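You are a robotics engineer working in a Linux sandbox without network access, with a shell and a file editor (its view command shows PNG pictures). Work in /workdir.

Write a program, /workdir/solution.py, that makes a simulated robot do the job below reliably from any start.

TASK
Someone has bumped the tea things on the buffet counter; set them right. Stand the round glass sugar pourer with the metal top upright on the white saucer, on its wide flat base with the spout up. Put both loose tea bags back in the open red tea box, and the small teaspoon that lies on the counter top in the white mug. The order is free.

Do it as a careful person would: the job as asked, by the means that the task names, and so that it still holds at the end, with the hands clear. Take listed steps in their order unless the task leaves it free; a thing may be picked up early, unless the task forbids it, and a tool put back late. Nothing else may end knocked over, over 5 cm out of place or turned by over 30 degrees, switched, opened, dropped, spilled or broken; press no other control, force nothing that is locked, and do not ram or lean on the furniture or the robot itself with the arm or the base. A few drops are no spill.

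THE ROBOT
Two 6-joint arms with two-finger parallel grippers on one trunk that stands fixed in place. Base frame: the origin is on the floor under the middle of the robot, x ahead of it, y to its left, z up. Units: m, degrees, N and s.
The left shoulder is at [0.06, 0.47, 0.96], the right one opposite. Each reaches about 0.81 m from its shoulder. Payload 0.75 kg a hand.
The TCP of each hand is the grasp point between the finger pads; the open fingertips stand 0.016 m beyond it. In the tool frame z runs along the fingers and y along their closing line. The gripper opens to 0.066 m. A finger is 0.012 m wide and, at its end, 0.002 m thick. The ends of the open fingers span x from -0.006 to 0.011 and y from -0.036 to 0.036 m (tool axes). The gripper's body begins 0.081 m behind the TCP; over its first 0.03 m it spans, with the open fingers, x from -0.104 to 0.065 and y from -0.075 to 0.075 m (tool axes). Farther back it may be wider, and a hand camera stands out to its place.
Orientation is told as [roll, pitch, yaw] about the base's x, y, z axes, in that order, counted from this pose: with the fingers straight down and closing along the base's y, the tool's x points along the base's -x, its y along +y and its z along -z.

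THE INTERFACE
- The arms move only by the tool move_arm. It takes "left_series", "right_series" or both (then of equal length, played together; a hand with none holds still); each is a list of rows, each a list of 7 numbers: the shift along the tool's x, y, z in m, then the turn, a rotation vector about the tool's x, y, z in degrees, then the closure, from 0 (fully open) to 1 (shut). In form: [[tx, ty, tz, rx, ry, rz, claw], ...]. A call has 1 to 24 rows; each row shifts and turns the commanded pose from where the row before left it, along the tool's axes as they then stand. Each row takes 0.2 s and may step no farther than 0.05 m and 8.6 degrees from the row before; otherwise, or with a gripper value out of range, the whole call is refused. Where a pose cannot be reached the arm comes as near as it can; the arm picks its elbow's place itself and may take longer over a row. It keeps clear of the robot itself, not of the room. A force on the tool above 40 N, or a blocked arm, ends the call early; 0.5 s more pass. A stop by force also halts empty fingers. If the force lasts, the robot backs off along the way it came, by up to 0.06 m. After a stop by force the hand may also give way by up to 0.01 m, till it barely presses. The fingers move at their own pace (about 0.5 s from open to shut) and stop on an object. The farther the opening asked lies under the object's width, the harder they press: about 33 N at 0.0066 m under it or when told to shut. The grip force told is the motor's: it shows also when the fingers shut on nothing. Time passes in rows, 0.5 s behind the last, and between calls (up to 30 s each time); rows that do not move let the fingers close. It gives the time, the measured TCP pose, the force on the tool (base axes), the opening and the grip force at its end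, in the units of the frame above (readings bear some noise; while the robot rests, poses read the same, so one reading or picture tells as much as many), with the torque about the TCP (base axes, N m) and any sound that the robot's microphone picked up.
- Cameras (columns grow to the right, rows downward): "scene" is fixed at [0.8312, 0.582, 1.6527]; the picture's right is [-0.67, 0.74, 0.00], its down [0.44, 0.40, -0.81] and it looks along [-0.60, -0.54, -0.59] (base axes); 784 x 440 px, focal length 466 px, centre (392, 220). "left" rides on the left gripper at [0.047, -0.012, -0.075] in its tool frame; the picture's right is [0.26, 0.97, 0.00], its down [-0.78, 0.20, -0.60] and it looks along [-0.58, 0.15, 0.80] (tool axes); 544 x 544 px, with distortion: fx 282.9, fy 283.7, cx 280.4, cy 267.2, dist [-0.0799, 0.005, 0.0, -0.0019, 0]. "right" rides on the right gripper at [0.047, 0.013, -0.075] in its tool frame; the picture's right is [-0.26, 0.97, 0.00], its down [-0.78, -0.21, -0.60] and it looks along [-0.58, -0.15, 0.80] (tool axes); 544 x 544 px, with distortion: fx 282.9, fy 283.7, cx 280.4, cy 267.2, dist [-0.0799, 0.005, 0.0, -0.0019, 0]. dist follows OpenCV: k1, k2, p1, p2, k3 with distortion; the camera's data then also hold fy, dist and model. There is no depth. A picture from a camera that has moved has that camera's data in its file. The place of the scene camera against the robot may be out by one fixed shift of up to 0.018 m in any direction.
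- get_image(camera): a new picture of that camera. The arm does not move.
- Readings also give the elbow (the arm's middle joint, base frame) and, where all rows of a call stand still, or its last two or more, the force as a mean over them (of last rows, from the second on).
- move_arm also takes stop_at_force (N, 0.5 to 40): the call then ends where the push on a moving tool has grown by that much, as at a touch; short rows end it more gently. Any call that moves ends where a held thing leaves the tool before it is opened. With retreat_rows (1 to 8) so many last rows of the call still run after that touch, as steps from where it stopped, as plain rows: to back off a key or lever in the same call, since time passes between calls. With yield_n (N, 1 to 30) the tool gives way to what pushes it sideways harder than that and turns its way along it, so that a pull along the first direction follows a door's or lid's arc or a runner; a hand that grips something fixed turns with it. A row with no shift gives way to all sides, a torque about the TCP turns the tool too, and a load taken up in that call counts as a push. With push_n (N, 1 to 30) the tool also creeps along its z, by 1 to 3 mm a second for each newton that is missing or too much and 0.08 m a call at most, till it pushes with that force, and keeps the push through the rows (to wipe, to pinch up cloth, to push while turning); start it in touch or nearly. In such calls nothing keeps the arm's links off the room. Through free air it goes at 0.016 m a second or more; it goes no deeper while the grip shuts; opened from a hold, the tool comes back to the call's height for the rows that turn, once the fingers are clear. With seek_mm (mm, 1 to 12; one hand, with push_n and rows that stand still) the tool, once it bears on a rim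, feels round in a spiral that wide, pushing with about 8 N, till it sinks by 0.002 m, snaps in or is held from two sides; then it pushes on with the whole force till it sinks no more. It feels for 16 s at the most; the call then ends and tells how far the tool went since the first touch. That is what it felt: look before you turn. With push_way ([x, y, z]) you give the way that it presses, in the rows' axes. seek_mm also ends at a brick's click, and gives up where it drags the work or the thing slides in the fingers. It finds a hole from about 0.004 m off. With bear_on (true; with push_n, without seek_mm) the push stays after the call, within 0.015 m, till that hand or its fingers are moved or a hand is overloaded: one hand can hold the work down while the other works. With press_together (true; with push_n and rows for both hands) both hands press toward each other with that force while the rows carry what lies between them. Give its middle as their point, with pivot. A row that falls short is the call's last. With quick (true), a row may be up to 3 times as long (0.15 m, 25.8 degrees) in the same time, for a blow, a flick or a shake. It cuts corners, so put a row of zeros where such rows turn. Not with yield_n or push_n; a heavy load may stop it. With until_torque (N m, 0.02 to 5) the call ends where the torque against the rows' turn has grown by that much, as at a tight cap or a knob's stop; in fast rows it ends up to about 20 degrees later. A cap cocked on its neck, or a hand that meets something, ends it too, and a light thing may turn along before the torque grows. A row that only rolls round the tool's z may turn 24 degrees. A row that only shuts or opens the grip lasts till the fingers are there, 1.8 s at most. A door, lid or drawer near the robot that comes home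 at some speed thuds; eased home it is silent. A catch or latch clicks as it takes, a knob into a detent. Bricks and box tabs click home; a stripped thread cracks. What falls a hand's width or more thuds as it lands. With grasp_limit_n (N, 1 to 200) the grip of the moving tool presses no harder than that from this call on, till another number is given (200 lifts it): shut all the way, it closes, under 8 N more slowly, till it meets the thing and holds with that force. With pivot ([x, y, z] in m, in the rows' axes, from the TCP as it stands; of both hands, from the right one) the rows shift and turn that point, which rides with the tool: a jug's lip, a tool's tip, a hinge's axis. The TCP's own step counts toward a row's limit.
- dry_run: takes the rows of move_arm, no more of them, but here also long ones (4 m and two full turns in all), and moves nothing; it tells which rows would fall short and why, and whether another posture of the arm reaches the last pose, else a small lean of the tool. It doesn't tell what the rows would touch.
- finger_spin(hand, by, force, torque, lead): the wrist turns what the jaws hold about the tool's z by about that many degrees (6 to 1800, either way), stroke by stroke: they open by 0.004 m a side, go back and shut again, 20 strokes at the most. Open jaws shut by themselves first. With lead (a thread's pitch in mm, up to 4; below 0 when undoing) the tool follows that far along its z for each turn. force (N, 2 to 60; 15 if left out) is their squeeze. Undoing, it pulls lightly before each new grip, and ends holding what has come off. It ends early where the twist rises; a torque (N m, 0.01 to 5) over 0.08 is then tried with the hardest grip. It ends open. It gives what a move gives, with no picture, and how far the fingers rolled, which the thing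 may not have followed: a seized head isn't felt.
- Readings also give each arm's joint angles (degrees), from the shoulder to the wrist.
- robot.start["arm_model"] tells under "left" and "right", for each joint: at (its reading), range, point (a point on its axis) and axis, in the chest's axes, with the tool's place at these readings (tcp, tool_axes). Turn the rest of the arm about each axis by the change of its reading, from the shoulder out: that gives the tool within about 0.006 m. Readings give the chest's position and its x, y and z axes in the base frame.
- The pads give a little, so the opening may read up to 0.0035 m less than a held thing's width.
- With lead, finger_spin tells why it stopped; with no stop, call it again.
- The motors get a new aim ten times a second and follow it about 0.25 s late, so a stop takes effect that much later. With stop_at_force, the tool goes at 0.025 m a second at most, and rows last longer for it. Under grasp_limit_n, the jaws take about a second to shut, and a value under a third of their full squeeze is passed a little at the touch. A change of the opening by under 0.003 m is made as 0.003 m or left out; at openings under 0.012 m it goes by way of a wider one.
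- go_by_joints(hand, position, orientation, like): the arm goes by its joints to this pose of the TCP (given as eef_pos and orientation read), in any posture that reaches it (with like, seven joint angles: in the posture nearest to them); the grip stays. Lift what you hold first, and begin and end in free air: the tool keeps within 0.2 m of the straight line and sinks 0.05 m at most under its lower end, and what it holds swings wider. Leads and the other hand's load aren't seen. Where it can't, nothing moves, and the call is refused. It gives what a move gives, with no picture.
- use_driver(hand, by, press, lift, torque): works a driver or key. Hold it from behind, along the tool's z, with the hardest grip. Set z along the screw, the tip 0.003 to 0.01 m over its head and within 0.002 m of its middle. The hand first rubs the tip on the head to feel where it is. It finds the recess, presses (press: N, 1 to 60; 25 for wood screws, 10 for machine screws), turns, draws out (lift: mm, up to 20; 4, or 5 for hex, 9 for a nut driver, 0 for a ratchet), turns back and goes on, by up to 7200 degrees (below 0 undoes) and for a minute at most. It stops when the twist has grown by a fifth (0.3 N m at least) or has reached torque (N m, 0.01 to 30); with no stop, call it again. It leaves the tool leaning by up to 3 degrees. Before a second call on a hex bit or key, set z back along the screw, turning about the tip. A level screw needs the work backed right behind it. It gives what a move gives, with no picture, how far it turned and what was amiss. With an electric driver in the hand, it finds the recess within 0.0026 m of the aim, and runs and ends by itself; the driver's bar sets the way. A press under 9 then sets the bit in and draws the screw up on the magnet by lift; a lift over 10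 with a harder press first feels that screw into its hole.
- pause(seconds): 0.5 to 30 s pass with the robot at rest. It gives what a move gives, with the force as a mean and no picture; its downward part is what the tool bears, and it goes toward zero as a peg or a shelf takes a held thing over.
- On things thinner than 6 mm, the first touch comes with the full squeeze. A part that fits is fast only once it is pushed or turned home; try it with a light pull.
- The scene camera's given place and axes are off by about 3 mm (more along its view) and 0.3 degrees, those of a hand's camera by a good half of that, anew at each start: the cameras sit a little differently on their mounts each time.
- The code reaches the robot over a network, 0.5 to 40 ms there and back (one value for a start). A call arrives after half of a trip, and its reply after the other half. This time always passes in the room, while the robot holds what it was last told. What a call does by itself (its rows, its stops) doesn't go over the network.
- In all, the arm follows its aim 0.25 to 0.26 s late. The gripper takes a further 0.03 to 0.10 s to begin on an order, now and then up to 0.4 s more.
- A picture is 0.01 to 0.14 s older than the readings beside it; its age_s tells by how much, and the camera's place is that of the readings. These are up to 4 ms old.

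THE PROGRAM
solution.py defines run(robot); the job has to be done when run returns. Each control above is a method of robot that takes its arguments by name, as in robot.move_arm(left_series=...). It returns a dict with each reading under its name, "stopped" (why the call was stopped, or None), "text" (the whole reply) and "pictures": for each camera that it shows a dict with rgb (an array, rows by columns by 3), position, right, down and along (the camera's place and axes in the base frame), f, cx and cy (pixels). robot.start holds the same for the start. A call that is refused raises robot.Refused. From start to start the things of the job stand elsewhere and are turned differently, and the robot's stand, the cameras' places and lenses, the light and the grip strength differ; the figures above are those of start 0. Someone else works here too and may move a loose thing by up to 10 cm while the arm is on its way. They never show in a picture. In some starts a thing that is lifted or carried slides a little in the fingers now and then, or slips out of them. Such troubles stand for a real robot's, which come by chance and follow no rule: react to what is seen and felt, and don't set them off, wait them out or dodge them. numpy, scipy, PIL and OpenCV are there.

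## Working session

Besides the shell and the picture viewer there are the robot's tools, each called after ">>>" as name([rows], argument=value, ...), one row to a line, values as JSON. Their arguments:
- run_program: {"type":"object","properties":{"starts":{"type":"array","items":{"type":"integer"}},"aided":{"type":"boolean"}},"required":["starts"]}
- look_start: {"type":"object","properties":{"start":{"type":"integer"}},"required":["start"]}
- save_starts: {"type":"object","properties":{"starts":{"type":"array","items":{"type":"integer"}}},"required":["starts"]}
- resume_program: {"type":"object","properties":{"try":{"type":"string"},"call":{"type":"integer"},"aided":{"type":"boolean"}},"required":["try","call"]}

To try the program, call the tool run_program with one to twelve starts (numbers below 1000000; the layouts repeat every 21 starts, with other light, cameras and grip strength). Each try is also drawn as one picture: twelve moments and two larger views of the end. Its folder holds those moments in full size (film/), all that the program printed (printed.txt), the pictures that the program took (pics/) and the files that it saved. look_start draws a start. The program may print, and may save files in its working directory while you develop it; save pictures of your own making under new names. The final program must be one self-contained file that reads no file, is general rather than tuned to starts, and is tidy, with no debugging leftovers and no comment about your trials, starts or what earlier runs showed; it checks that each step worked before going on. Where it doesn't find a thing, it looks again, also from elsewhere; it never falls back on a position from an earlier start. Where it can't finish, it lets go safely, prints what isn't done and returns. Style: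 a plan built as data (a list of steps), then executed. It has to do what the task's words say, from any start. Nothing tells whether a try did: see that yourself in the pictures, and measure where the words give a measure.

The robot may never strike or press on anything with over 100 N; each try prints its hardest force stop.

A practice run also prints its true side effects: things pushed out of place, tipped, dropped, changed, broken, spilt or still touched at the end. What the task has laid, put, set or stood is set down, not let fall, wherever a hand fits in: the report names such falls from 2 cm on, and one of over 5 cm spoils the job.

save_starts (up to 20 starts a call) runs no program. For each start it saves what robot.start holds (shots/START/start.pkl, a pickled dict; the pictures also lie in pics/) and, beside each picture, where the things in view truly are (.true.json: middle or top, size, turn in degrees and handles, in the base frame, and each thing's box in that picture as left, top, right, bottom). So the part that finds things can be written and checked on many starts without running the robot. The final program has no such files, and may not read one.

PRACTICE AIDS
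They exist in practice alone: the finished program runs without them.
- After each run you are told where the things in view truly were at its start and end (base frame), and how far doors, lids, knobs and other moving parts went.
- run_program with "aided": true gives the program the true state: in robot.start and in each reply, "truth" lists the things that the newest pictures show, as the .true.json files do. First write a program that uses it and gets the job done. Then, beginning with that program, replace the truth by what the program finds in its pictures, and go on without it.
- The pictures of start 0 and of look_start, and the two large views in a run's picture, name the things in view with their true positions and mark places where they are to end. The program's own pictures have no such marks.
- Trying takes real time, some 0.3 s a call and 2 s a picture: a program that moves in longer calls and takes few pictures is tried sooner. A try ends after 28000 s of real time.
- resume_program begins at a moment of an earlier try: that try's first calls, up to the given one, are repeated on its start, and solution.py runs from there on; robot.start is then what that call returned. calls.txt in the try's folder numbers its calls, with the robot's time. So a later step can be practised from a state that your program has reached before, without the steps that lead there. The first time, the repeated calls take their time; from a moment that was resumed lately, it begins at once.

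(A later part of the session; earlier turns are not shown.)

```bash
cd /workdir && ls && wc -l src/*.py && cat build.sh rec.py sm.sh
```

```text
a1.py
a10.py
a11.py
a2.py
a3.py
a4.py
a5.py
a6.py
a7.py
a8.py
a9.py
ba.py
build.sh
data
dev.py
dry.py
exp.py
head.py
kin.py
lib.py
mkdata.py
mock.py
mont.py
o1.txt
o2.txt
old40.txt
par.sh
pics
rec.py
rp.py
runs
shots
sm.sh
solution.py
src
src_old1
start0
summ.py
t1.py
t10.py
t11.py
t12.py
t13.py
t14.py
t2.py
t3.py
t4.py
t5.py
t6.py
t7.py
t8.py
t9.py
u1.py
u10.py
u2.py
u3.py
u4.py
u5.py
u6.py
u7.py
u8.py
u9.py
v1.py
v2.py
v3.py
v4.py
v5.py
v6.py
xlib.py
   12 src/00_head.py
  117 src/10_kin.py
  207 src/20_cal.py
  202 src/30_arm.py
  125 src/40_shapes.py
  107 src/45_find.py
  106 src/50_room.py
   97 src/55_plan.py
  241 src/57_ways.py
  273 src/60_job.py
 1487 total
#!/bin/bash
# build.sh [exp.py] : dev build with recorder
cd /workdir; (for f in src/*.py $1; do cat $f; echo; echo; done; cat rec.py) > solution.py


# ---- development recorder
import pickle as _pickle, time as _time
NOTE=[]
def note(*a): NOTE.append(' '.join(str(np.round(x,4)) if isinstance(x,(np.ndarray,float)) else str(x) for x in a))
class Rec:
    def __init__(s,robot): s._r=robot; s.start=robot.start; s.Refused=robot.Refused; s.log=[('start',{},robot.start)]
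    def __getattr__(s,n):
        def f(**k):
            r=getattr(s._r,n)(**k); s.log.append((n,k,r))
            if r.get('stopped'): note('  STOPPED call',len(s.log)-1,r['stopped'])
            extra=[l for l in r['text'].split('\n') if l and not l.startswith(('time','left_','right_','chest','taken','left joints','right joints'))]
            if extra: note('  TEXT',len(s.log)-1,extra)
            return r
        return f
def spy(tag,tr):
    T=[t for t in (REC.log[-1][2].get('truth') or []) if t['name'] in tr.thing.name]
    if not T: return note('  ',tag,'not in view',tr.arm.opening)
    t=min(T,key=lambda t:np.linalg.norm(np.array(t['centre'])-(tr.arm.tool.p if tr.hold is not None else tr.target.pose.p)))
    c=np.array(t['centre'])
    if tr.hold is None: note('  ',tag,'off target',((c-tr.target.pose.p)*1000).round(),'tilt',t.get('tilt'),'call',len(REC.log)-1)
    else: note('  ',tag,'true-expected',((c-(tr.arm.tool@tr.hold).p)*1000).round(),'tilt',t.get('tilt'),'op',tr.arm.opening)
LAG=[]
_send=Arm.send
def _s(self,commands,still=0,**k):
    before=self.reading.copy(); a0=self.aim.copy(); commands=list(commands); _send(self,commands,still,**k)
    if commands: LAG.append((self.side,before,a0,np.array(commands),self.reading.copy(),still,self.opening,self.trim.copy(),len(REC.log)-1))
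Arm.send=_s
_run=run
def run(robot):
    global REC
    np.set_printoptions(precision=4,suppress=True,linewidth=200)
    REC=R=Rec(robot)
    try: _run(R)
    finally:
        _pickle.dump(R.log,open('log.pkl','wb')); _pickle.dump(LAG,open('lag.pkl','wb')); open('notes.txt','w').write('\n'.join(NOTE)+'\n')
#!/bin/bash
# sm.sh 020 [grep pattern]
for d in /workdir/runs/$1_start*; do echo "== $(basename $d)"; sed -n '/^put the\|^stand/,$p' $d/notes.txt | grep -v TEXT | grep -E "${2:-TROUBLE|STOP|after|route|viewp}" | cut -c1-150; done
```

```bash
cd /workdir && cat src/00_head.py src/10_kin.py src/20_cal.py src/30_arm.py
```

```text
import contextlib
import copy
import functools
import itertools
import math
from typing import NamedTuple

import cv2
import numpy as np
from scipy import ndimage, optimize
from scipy.spatial.transform import Rotation

# ---------------------------------------------------------------- kinematics

UP = np.array([0.0, 0.0, 1.0])
DOWNWARD = np.diag([-1.0, 1.0, -1.0])      # tool axes at roll = pitch = yaw = 0
UPPER_ARM = np.array([0.05955, 0.0, 0.3])
FOREARM = 0.3
WRIST_TO_TCP = 0.1997
JOINT_LOW = np.array([-170.0, -100.0, 24.0, -150.0, 12.0, -168.0])
JOINT_HIGH = np.array([170.0, 66.0, 172.0, 150.0, 121.0, 168.0])


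def unit(v):
    v = np.asarray(v, float)
    return v / np.maximum(np.linalg.norm(v, axis=-1, keepdims=True), 1e-12)


def rot(axis, degrees):
    """Rotation matrices about the x, y or z axis (0, 1, 2), for one angle or an array of them."""
    angle = np.radians(degrees)
    matrix = np.zeros(np.shape(angle) + (3, 3))
    a, b = (axis + 1) % 3, (axis + 2) % 3
    matrix[..., axis, axis] = 1
    matrix[..., a, a] = matrix[..., b, b] = np.cos(angle)
    matrix[..., b, a], matrix[..., a, b] = np.sin(angle), -np.sin(angle)
    return matrix


rot_x, rot_y, rot_z = (functools.partial(rot, axis) for axis in range(3))


def turn(vector):
    """Rotation matrix of a rotation vector (radians)."""
    return cv2.Rodrigues(np.asarray(vector, float))[0]


def turn_of(matrix):
    """Rotation vector (radians) of a rotation matrix."""
    return Rotation.from_matrix(matrix).as_rotvec()


def bearing(v):
    return np.degrees(np.arctan2(v[..., 1], v[..., 0]))


def angle_between(a, b):
    return math.degrees(math.acos(np.clip(unit(a) @ unit(b), -1, 1)))


class Pose(NamedTuple):
    """A place and axes, or arrays of them."""
    p: np.ndarray
    R: np.ndarray

    def __matmul__(self, other):
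        return Pose(self.p + (self.R @ other.p[..., None])[..., 0], self.R @ other.R)

    def inverse(self):
        back = np.swapaxes(self.R, -1, -2)
        return Pose(-(back @ self.p[..., None])[..., 0], back)

    def apply(self, points):
        return np.asarray(points) @ np.swapaxes(self.R, -1, -2) + (self.p[:, None] if self.p.ndim > 1 else self.p)

    def local(self, points):
        return self.inverse().apply(points)

    def pick(self, index):
        return Pose(self.p[index], self.R[index])

    def moved(self, shift):
        return Pose(self.p + shift, self.R)

    def toward(self, other, share):
        return Pose(self.p + (other.p - self.p) * share, self.R @ turn(turn_of(self.R.T @ other.R) * share))

    def gap(self, other):
        """Distance (m) and angle (degrees) to another pose."""
        return np.linalg.norm(other.p - self.p), math.degrees(np.linalg.norm(turn_of(self.R.T @ other.R)))


class Chain:
    """The six joints of one arm; angles in degrees."""

    def __init__(self, shoulder):
        self.shoulder = np.asarray(shoulder, float)

    def links(self, q):
        """Tool pose, the joints' axes and a point on each axis, for one set of angles or an array of them."""
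        q = np.transpose(q)
        waist = rot_z(q[0])
        upper = waist @ rot_y(q[1])
        fore = upper @ rot_y(q[2])
        rolled = fore @ rot_z(q[3])
        tool = rolled @ rot_y(q[4]) @ rot_z(q[5])
        elbow = self.shoulder + upper @ UPPER_ARM
        wrist = elbow + fore[..., 2] * FOREARM
        axes = np.array([waist[..., 2], waist[..., 1], waist[..., 1], fore[..., 2], rolled[..., 1], tool[..., 2]])
        points = np.array(np.broadcast_arrays(self.shoulder, self.shoulder, elbow, wrist, wrist, wrist))
        return Pose(wrist + tool[..., 2] * WRIST_TO_TCP, tool), axes, points

    def pose(self, q):
        return self.links(q)[0]

    def solve(self, pose):
        """Joint angles for tool poses (elbow up, wrist bent down). Out of reach, the elbow's angle is below zero."""
        wrist = pose.p - pose.R[..., 2] * WRIST_TO_TCP - self.shoulder
        length = np.linalg.norm(UPPER_ARM)
        cosine = ((wrist ** 2).sum(-1) - length ** 2 - FOREARM ** 2) / (2 * length * FOREARM)
        bend = np.arccos(np.clip(cosine, -1, 1))
        crank = math.atan2(UPPER_ARM[0], UPPER_ARM[2])
        lean = (np.arctan2(np.hypot(wrist[..., 0], wrist[..., 1]), wrist[..., 2])
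                - np.arctan2(FOREARM * np.sin(bend), length + FOREARM * np.cos(bend)))
        waist, shoulder, elbow = bearing(wrist), np.degrees(lean - crank), np.degrees(bend + crank)
        m = rot_y(-shoulder - elbow) @ rot_z(-waist) @ pose.R
        hand = np.degrees([np.arctan2(m[..., 1, 2], m[..., 0, 2]), np.arccos(np.clip(m[..., 2, 2], -1, 1)),
                           np.arctan2(m[..., 2, 1], -m[..., 2, 0])])
        return np.stack([waist, shoulder, np.where(cosine > 1, 100 * (1 - cosine), elbow), *hand], -1)
# ---------------------------------------------------------------- cameras

BRIGHT, PALE = (1 / 3, 1 / 3, 1 / 3), (-2.0, 0.8, 1.2)      # tones: weights of log red, green and blue


def sample(image, pixels):
    """An image's values at any array of pixels; zero outside it."""
    flat = pixels.reshape(-1, 2).astype(np.float32)
    grid = np.pad(flat, ((0, -len(flat) % 512), (0, 0))).reshape(-1, 512, 2)
    values = cv2.remap(image, grid, None, cv2.INTER_LINEAR).reshape((-1,) + image.shape[2:])
    return values[:len(flat)].reshape(pixels.shape[:-1] + image.shape[2:])


def steps(image, valid, blur):
    """Direction and strength (0 to 1) of an image's edges, without those of the border of its valid part."""
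    valid = valid.astype(np.float32)
    smooth = cv2.GaussianBlur(image * valid, (0, 0), blur) / (cv2.GaussianBlur(valid, (0, 0), blur) + 1e-6)
    rise = np.stack(np.gradient(smooth)[::-1], -1) * (2.5 * blur)
    return rise * (valid / (np.linalg.norm(rise, axis=-1) + 0.15))[..., None]


class View:
    """One picture with its lens. `pose` is the camera's best known place."""

    def __init__(self, picture):
        self.rgb = np.ascontiguousarray(picture["rgb"])
        self.focal = np.array([picture["f"], picture.get("fy", picture["f"])], float)
        self.centre = np.array([picture["cx"], picture["cy"]], float)
        self.dist = np.array(picture.get("dist", np.zeros(5)), float)
        axes = np.array([picture["right"], picture["down"], picture["along"]], float).T
        self.pose = Pose(np.array(picture["position"], float), Rotation.from_matrix(axes).as_matrix())
        self.free = np.ones(self.rgb.shape[:2], bool)
        self.cache = {}

    def project(self, points):
        """Pixels of points of the base frame; far outside the picture for those out of sight."""
        local = self.pose.local(points)
        depth = np.maximum(local[..., 2], 1e-4)
        x, y = local[..., 0] / depth, local[..., 1] / depth
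        k1, k2, p1, p2, k3 = self.dist
        r2 = np.minimum(x * x + y * y, 3.0)
        gain = 1 + r2 * (k1 + r2 * (k2 + r2 * k3))
        u = x * gain + 2 * p1 * x * y + p2 * (r2 + 2 * x * x)
        v = y * gain + p1 * (r2 + 2 * y * y) + 2 * p2 * x * y
        pixels = np.stack([u, v], -1) * self.focal + self.centre
        return np.where((r2 < 3.0)[..., None], pixels, -1000.0)

    def tone(self, weights):
        return np.log(self.rgb + np.float32(6)) @ np.float32(weights)

    def edges(self, tone, blur):
        key = (tone, round(2 * math.log2(np.clip(blur, 1, 12))))
        if key not in self.cache:
            self.cache[key] = steps(self.tone(tone), self.free, 2 ** (key[1] / 2))
        return self.cache[key]

    def sees(self, pixels):
        return sample(self.free.view(np.uint8), pixels) > 0

    def covered(self, parts, margin):
        """Mask of the picture's part that some convex sets of points cover, widened by some pixels."""
        mask = np.zeros(self.free.shape, np.uint8)
        for points in parts:
            pixels = self.project(points)
            pixels = pixels[pixels[:, 0] > -900].astype(np.int32)
            if len(pixels):
                cv2.fillConvexPoly(mask, cv2.convexHull(pixels), 1)
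        return cv2.dilate(mask, cv2.getStructuringElement(cv2.MORPH_ELLIPSE, (2 * margin + 1,) * 2)) > 0

    def straighten(self, pixels):
        """Pixels as undistorted x/z and y/z of the camera's frame."""
        matrix = np.array([[self.focal[0], 0, self.centre[0]], [0, self.focal[1], self.centre[1]], [0, 0, 1]])
        pixels = np.asarray(pixels, float).reshape(-1, 1, 2)
        return cv2.undistortPointsIter(pixels, matrix, self.dist, None, None, (3, 20, 1e-8)).reshape(-1, 2)


LW, SW = 1.5, 0.6


class Calibration:
    """Finds each arm's joint offsets and its camera's seat by a bundle adjustment of the hand pictures."""

    OFFSET_SPREAD = np.r_[np.radians([1.2, 0.7, 0.7, 4.0, 2.5, 4.0]), [0.002] * 3, np.radians([0.25] * 3)]
    VIEW_SPREAD = np.r_[[0.0004] * 3, np.radians([0.08] * 3)]

    def __init__(self, chains):
        self.chains = chains
        self.errors = {side: np.zeros(12) for side in chains}
        self.sift = cv2.SIFT_create(nfeatures=1500, contrastThreshold=0.015)
        self.views, self.features, self.pairs = [], [], []
        self.landmarks = []

    def joint_offsets(self, side):
        return np.degrees(self.errors[side][:6])

    def camera(self, view):
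        """The camera's pose for a hand view, and its derivative by the arm's twelve errors."""
        error = self.errors[view.side]
        tool, axes, points = self.chains[view.side].links(view.joints + np.degrees(error[:6]))
        pose = tool @ Pose(view.mount.p + error[6:9], turn(error[9:]) @ view.mount.R)
        slope = np.zeros((6, 12))
        slope[:3, :6], slope[3:, :6] = np.cross(axes, pose.p - points).T, axes.T
        slope[:3, 6:9] = slope[3:, 9:] = tool.R
        return pose, slope

    def add(self, view):
        grey = cv2.cvtColor(view.rgb, cv2.COLOR_RGB2GRAY)
        keys, marks = self.sift.detectAndCompute(grey, view.free.astype(np.uint8))
        if len(keys) < 20:
            return
        spots = view.straighten([key.pt for key in keys])
        marks = np.sqrt(marks / marks.sum(1, keepdims=True))
        for other, (other_spots, other_marks) in enumerate(self.features):
            likeness = marks @ other_marks.T
            best = likeness.argmax(1)
            second, first = np.partition(likeness, -2, axis=1)[:, -2:].T
            mine = np.flatnonzero((1 - first < 0.6 * (1 - second)) & (likeness.argmax(0)[best] == np.arange(len(best))))
            if len(mine) < 14:
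                continue
            inliers = cv2.findEssentialMat(spots[mine], other_spots[best[mine]], np.eye(3), cv2.RANSAC, 0.999,
                                           1.0 / view.focal[0])[1]
            if inliers is not None and inliers.sum() >= 14:
                self.pairs += [((len(self.views), i), (other, best[i])) for i in mine[inliers.ravel() > 0]]
        self.views.append(view)
        self.features.append((spots, marks))

    def sightings(self):
        """For all matched features: index of the view, index of the point, place in the picture."""
        group = {}
        for a, b in self.pairs:
            merged = group.get(a, {a}) | group.get(b, {b})
            if len({view for view, _ in merged}) == len(merged):
                group.update(dict.fromkeys(merged, merged))
        tracks = sorted({tuple(sorted(track)) for track in group.values()})
        rows = [(view, k, *self.features[view][0][i]) for k, track in enumerate(tracks) for view, i in track]
        rows += [(self.views.index(view), k, *spot) for k, (_, spots) in enumerate(self.landmarks, len(tracks))
                 for view, spot in spots.items()]
        rows = np.array(rows).reshape(-1, 4)
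        heights = np.r_[np.zeros(len(tracks)), [height for height, _ in self.landmarks]]
        return rows[:, 0].astype(int), rows[:, 1].astype(int), rows[:, 2:], heights

    def solve(self):
        """Adjust the errors and the views' poses; returns the number of well matched features of each arm."""
        seen_in, point_of, spots, heights = self.sightings()
        if len(spots) < 100:
            return dict.fromkeys(self.chains, 0)
        count, sides, focal = len(self.views), list(self.chains), self.views[0].focal[0]
        weight = 1 / np.r_[np.tile(self.OFFSET_SPREAD, len(sides)), np.tile(self.VIEW_SPREAD, count)] ** 2
        state = np.r_[np.concatenate([self.errors[side] for side in sides]), np.zeros(6 * count)]
        shared = 12 * len(sides)

        def total(values, index):
            sums = np.zeros((index.max() + 1,) + values.shape[1:])
            np.add.at(sums, index, values)
            return sums

        def place_views():
            slopes = np.zeros((count, 6, len(state)))
            for k, side in enumerate(sides):
                self.errors[side] = state[12 * k:12 * k + 12].copy()
            for k, view in enumerate(self.views):
                first = 12 * sides.index(view.side)
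                pose, slopes[k, :, first:first + 12] = self.camera(view)
                slopes[k, :, shared + 6 * k:shared + 6 * k + 6] = np.eye(6)
                own = state[shared + 6 * k:shared + 6 * k + 6]
                view.pose = Pose(pose.p + own[:3], turn(own[3:]) @ pose.R)
            return (np.array([v.pose.p for v in self.views])[seen_in],
                    np.array([v.pose.R for v in self.views])[seen_in], slopes.reshape(6 * count, -1))

        def stack(rows):
            return rows.reshape(-1, rows.shape[-1])

        known = heights > 0
        trust = np.ones(len(spots))
        for scale in np.r_[np.geomspace(5 if self.landmarks else 30, 0.6, 12), [0.6] * 4]:
            eyes, axes, slopes = place_views()
            rays = unit(np.einsum("nij,nj->ni", axes, np.c_[spots, np.ones(len(spots))]))
            across = (np.eye(3) - rays[:, :, None] * rays[:, None, :]) * (trust + 1e-3)[:, None, None]
            points = np.linalg.solve(total(across, point_of) + 1e-9 * np.eye(3),
                                     total(across @ eyes[:, :, None], point_of))[:, :, 0]
            reach = points[point_of] - eyes
            local = np.einsum("nji,nj->ni", axes, reach)
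            depth = np.maximum(local[:, 2], 0.05)
            expected = local[:, :2] / depth[:, None]
            miss = (expected - spots) * focal
            trust = (local[:, 2] > 0.05) / (1 + (miss ** 2).sum(1) / scale ** 2)
            by_local = np.concatenate([np.broadcast_to(np.eye(2), (len(spots), 2, 2)), -expected[:, :, None]], 2)
            root = np.sqrt(trust) / scale * np.where(known[point_of], LW, SW)
            by_point = by_local @ axes.transpose(0, 2, 1) * (root * focal / depth)[:, None, None]
            by_view = np.zeros((len(spots), 2, count, 6))
            by_view[np.arange(len(spots)), :, seen_in] = np.concatenate(
                [-by_point, np.cross(by_point, reach[:, None, :])], 2)
            rest = np.concatenate([by_view.reshape(len(spots), 2, -1), (miss * root[:, None])[:, :, None]], 2)
            by_height = (known[:, None] * UP / 0.001)[:, None, :]
            off_height = np.zeros((len(points), 1, rest.shape[2]))
            off_height[:, 0, -1] = by_height[:, 0, 2] * (points[:, 2] - heights)
            back, lift = by_point.transpose(0, 2, 1), by_height.transpose(0, 2, 1)
            absorbed = np.linalg.solve(total(back @ by_point, point_of) + lift @ by_height + 1e-3 * np.eye(3),
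                                       total(back @ rest, point_of) + lift @ off_height)
            rest = np.r_[stack(rest - by_point @ absorbed[point_of]), stack(off_height - by_height @ absorbed)]
            normal = rest.T @ rest
            state -= np.linalg.solve(slopes.T @ normal[:-1, :-1] @ slopes + np.diag(weight),
                                     slopes.T @ normal[:-1, -1] + weight * state)
        place_views()
        self.points = points[total(trust > 0.4, point_of) >= 3]
        side_of = np.array([view.side for view in self.views])[seen_in]
        return {side: int((trust[side_of == side] > 0.4).sum()) for side in sides}
# ---------------------------------------------------------------- arms

FULL_OPENING = 0.066
FINGERTIP = 0.016
# One finger as two convex parts, in tool axes, with y counted outward from its tip's inner face.
FINGER_PARTS = (
    np.array([[x, y, z] for z, xs, ys in ((FINGERTIP, (-0.0045, 0.01), (0.0, 0.003)),
                                          (-0.055, (-0.027, 0.023), (0.007, 0.031))) for x in xs for y in ys]),
    np.array([[0.018 + 0.011 * math.cos(a), y, -0.052 + 0.011 * math.sin(a)]
              for a in np.radians(np.arange(0, 360, 45)) for y in (0.004, 0.025)]
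             + [[x, y, -0.08] for x in (-0.027, 0.022) for y in (0.004, 0.025)]),
)


def finger_points(opening, count):
    """Point sets that fill the convex parts of both fingers."""
    for part, sign in itertools.product(FINGER_PARTS, (-1, 1)):
        corners = (part + [0, opening / 2, 0]) * [1, sign, 1]
        first, second = np.triu_indices(len(corners), 1)
        shares = np.linspace(0, 1, count)[:, None, None]
        yield (corners[first] * (1 - shares) + corners[second] * shares).reshape(-1, 3)


class Trouble(Exception):
    """Something did not go as planned."""


class Arm:
    """One arm. Poses and joints given to it are true ones: it allows for the joints' offsets, sag and friction."""

    def __init__(self, robot, side):
        self.robot, self.side = robot, side
        start = robot.start
        model = start["arm_model"][side]
        self.chain = Chain(np.add(start["chest position"], model["point"][1]))
        self.signs = np.array([1, 1, 1, 1, 1, 1] if model["axis"][0][2] > 0 else [-1, 1, 1, -1, 1, -1])
        self.offsets = np.zeros(6)
        self.trim = np.zeros(6)
        self.claw = 0.0
        self.read(start)
        self.aim = self.reading.copy()
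        self.home = self.reading.copy()
        self.lens = View(start["pictures"][side])
        self.mount = self.chain.pose(self.reading).inverse() @ self.lens.pose

    def read(self, reply):
        side = self.side
        self.reply = reply
        axes = Rotation.from_euler("xyz", reply[side + "_orientation"], degrees=True).as_matrix() @ DOWNWARD
        coarse = np.delete(reply[side + "_joint angles"], 2) * self.signs
        fine = self.chain.solve(Pose(np.array(reply[side + "_eef_pos"]), axes))
        self.reading = fine if np.abs(fine - coarse).max() < 0.6 else coarse
        self.opening = reply[side + "_gripper_width"]
        self.force = np.array(reply[side + "_contact_force"])

    @property
    def joints(self):
        return self.reading + self.offsets

    @property
    def tool(self):
        return self.chain.pose(self.joints)

    def beyond_limits(self, q):
        return np.maximum(JOINT_LOW - q + self.offsets, q - self.offsets - JOINT_HIGH).max(-1)

    def leaning(self, place, lean, roll):
        """Pose at a place with the fingers leaning away from the shoulder and rolled about their length."""
        place = np.asarray(place, float)
        return Pose(place, rot_z(bearing(place - self.chain.shoulder)) @ rot_y(-lean) @ DOWNWARD @ rot_z(roll))

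    def line(self, goal, start=None):
        """Joints along the straight way to a pose."""
        start = start or self.tool
        distance, angle = start.gap(goal)
        parts = max(1, math.ceil(distance / 0.012), math.ceil(angle / 4))
        path = np.array([self.chain.solve(start.toward(goal, k / parts)) for k in range(parts + 1)])
        if self.beyond_limits(path[1:]).max() > 4 or np.abs(np.diff(path, axis=0)).max() > 30:
            raise Trouble(f"the {self.side} arm cannot go straight there")
        return path[1:]

    def dead_band(self, q):
        """Middle and half width of the range in which each joint comes to rest about its command."""
        tool, _, points = self.chain.links(q)
        reach = (np.array([points[2], points[3], tool.p]) - self.chain.shoulder) @ rot_z(q[0])[:, 0]
        load = reach @ [7.52, 9.94, 3.14]
        return (np.array([0, 0.175 * load, -0.08, 0, 0.3, 0]),
                np.array([0.16, 0.55 + 0.095 * load, 0.55, 0.22, 0.3, 0.15]))

    def commands(self, path):
        """Motor commands that make the soft joints follow a path of true joints."""
        held, command = self.joints, self.aim
        for q in path:
            middle, width = self.dead_band(q)
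            moving = np.abs(q - held) > 0.07
            command = np.where(moving, q - self.offsets - middle + width * np.sign(q - held) + self.trim, command)
            command[2] = max(command[2], JOINT_LOW[2] - 3)
            held = np.where(moving, q, held)
            yield command

    def timed(self, start, path, speed):
        """The path resampled to one point a row, starting and ending gently; speed is the share of the limit."""
        path = np.array([start, *path])
        poses = [self.chain.pose(q) for q in path]
        gaps = np.array([a.gap(b) for a, b in zip(poses, poses[1:])])
        length = np.r_[0, np.cumsum(np.max(np.c_[gaps / [0.036, 7.0], np.abs(np.diff(path, axis=0)) / 10], 1) + 1e-6)]
        rows = math.ceil(length[-1] / speed * 1.2)
        time = np.arange(1, rows + 1) / rows
        done = length[-1] * (time - 0.6 * np.sin(2 * np.pi * time) / (2 * np.pi) * min(1, 4 / rows))
        return np.array([np.interp(done, length, joint) for joint in path.T]).T

    def send(self, commands, still=0, **options):
        """Play commands; raises Trouble if the robot stops early."""
        rows, aims, last = [], [], self.aim
        for command in commands:
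            distance, angle = self.chain.pose(last).gap(self.chain.pose(command))
            parts = max(1, math.ceil(distance / 0.044), math.ceil(angle / 7.8))
            aims += [last + (command - last) * k / parts for k in range(1, parts + 1)]
            last = command
        aims += [last] * still
        for before, after in zip([self.aim] + aims, aims):
            step = self.chain.pose(before).inverse() @ self.chain.pose(after)
            rows.append([*step.p.tolist(), *np.degrees(turn_of(step.R)).tolist(), self.claw])
        for first in range(0, len(rows), 24):
            reply = self.robot.move_arm(**{self.side + "_series": rows[first:first + 24]}, **options)
            self.read(reply)
            if reply["stopped"]:
                self.aim = self.reading.copy()
                raise Trouble(f"the {self.side} arm stopped: {reply['stopped']}")
            self.aim = aims[min(first + 24, len(aims)) - 1]

    def follow(self, *paths, speed=1.0, still=0, **options):
        """Go along paths of joints, one after the other."""
        starts = [self.joints] + [path[-1] for path in paths]
        rows = np.concatenate([self.timed(start, path, speed) for start, path in zip(starts, paths)])
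        self.send(list(self.commands(rows)), still, **options)

    def go_through(self, *poses, speed):
        """Go along straight lines from pose to pose, and come to rest."""
        path = np.concatenate([self.line(goal, start) for start, goal in zip((self.tool,) + poses, poses)])
        self.follow(path, speed=speed, still=2)

    def rise(self, height):
        """Raise the hand: straight up, or by the shoulder where it cannot go straight."""
        try:
            path = self.line(self.tool.moved(height * way_in(self.tool)))
        except Trouble:
            reach = np.linalg.norm(self.tool.p - self.chain.shoulder)
            path = np.linspace(self.joints, self.joints - [0, math.degrees(height / reach), 0, 0, 0, 0], 9)[1:]
        self.follow(path, speed=0.3)

    def synchronise(self):
        """Give the motors a command that is known exactly, at the present place."""
        aim = self.reading - self.dead_band(self.reading)[0]
        pose = self.chain.pose(aim)
        angles = Rotation.from_matrix(pose.R @ DOWNWARD).as_euler("xyz", degrees=True)
        try:
            self.read(self.robot.go_by_joints(hand=self.side, position=pose.p.tolist(), orientation=angles.tolist(),
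                                              like=self.reply[self.side + "_joint angles"]))
        except self.robot.Refused:
            pass
        self.aim = aim

    def settle(self, goal, tolerance=0.0015, tries=4):
        """Correct small errors in free air; returns the distance that is left."""
        q = self.chain.solve(goal)
        for _ in range(tries):
            distance, angle = self.tool.gap(goal)
            if distance < tolerance and angle < 1.0:
                break
            self.follow([q], speed=0.15, still=1)
            self.trim = np.clip(self.trim + 0.6 * (q - self.joints), -1.2, 1.2)
        return self.tool.gap(goal)[0]

    def set_opening(self, opening, still=0, **options):
        """Order the fingers to an opening; without rows of their own they go there during the next move."""
        self.claw = float(np.clip(1 - opening / FULL_OPENING, 0, 1))
        self.opening = opening
        self.send([], still, **options)

    def shut(self, force):
        """Close the fingers till they come to rest."""
        for _ in range(4):
            before = self.opening
            with contextlib.suppress(Trouble):
                self.set_opening(0, still=2, grasp_limit_n=force)
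            if before - self.opening < 0.001:
                break

    def eye(self, load=None):
        """The hand camera in the tool's axes, with the fingers and a load masked."""
        eye = copy.copy(self.lens)
        eye.pose = self.mount
        eye.free = ~eye.covered([*finger_points(self.opening, 6), *([] if load is None else [load])], 12)
        return eye

    def look(self, load=None):
        view = View(self.robot.get_image(camera=self.side)["pictures"][self.side])
        joints = self.chain.solve(view.pose @ self.mount.inverse())
        view.joints = joints if np.abs(joints - self.reading).max() < 2 else self.reading
        view.side, view.mount, view.free = self.side, self.mount, self.eye(load).free
        return view
```

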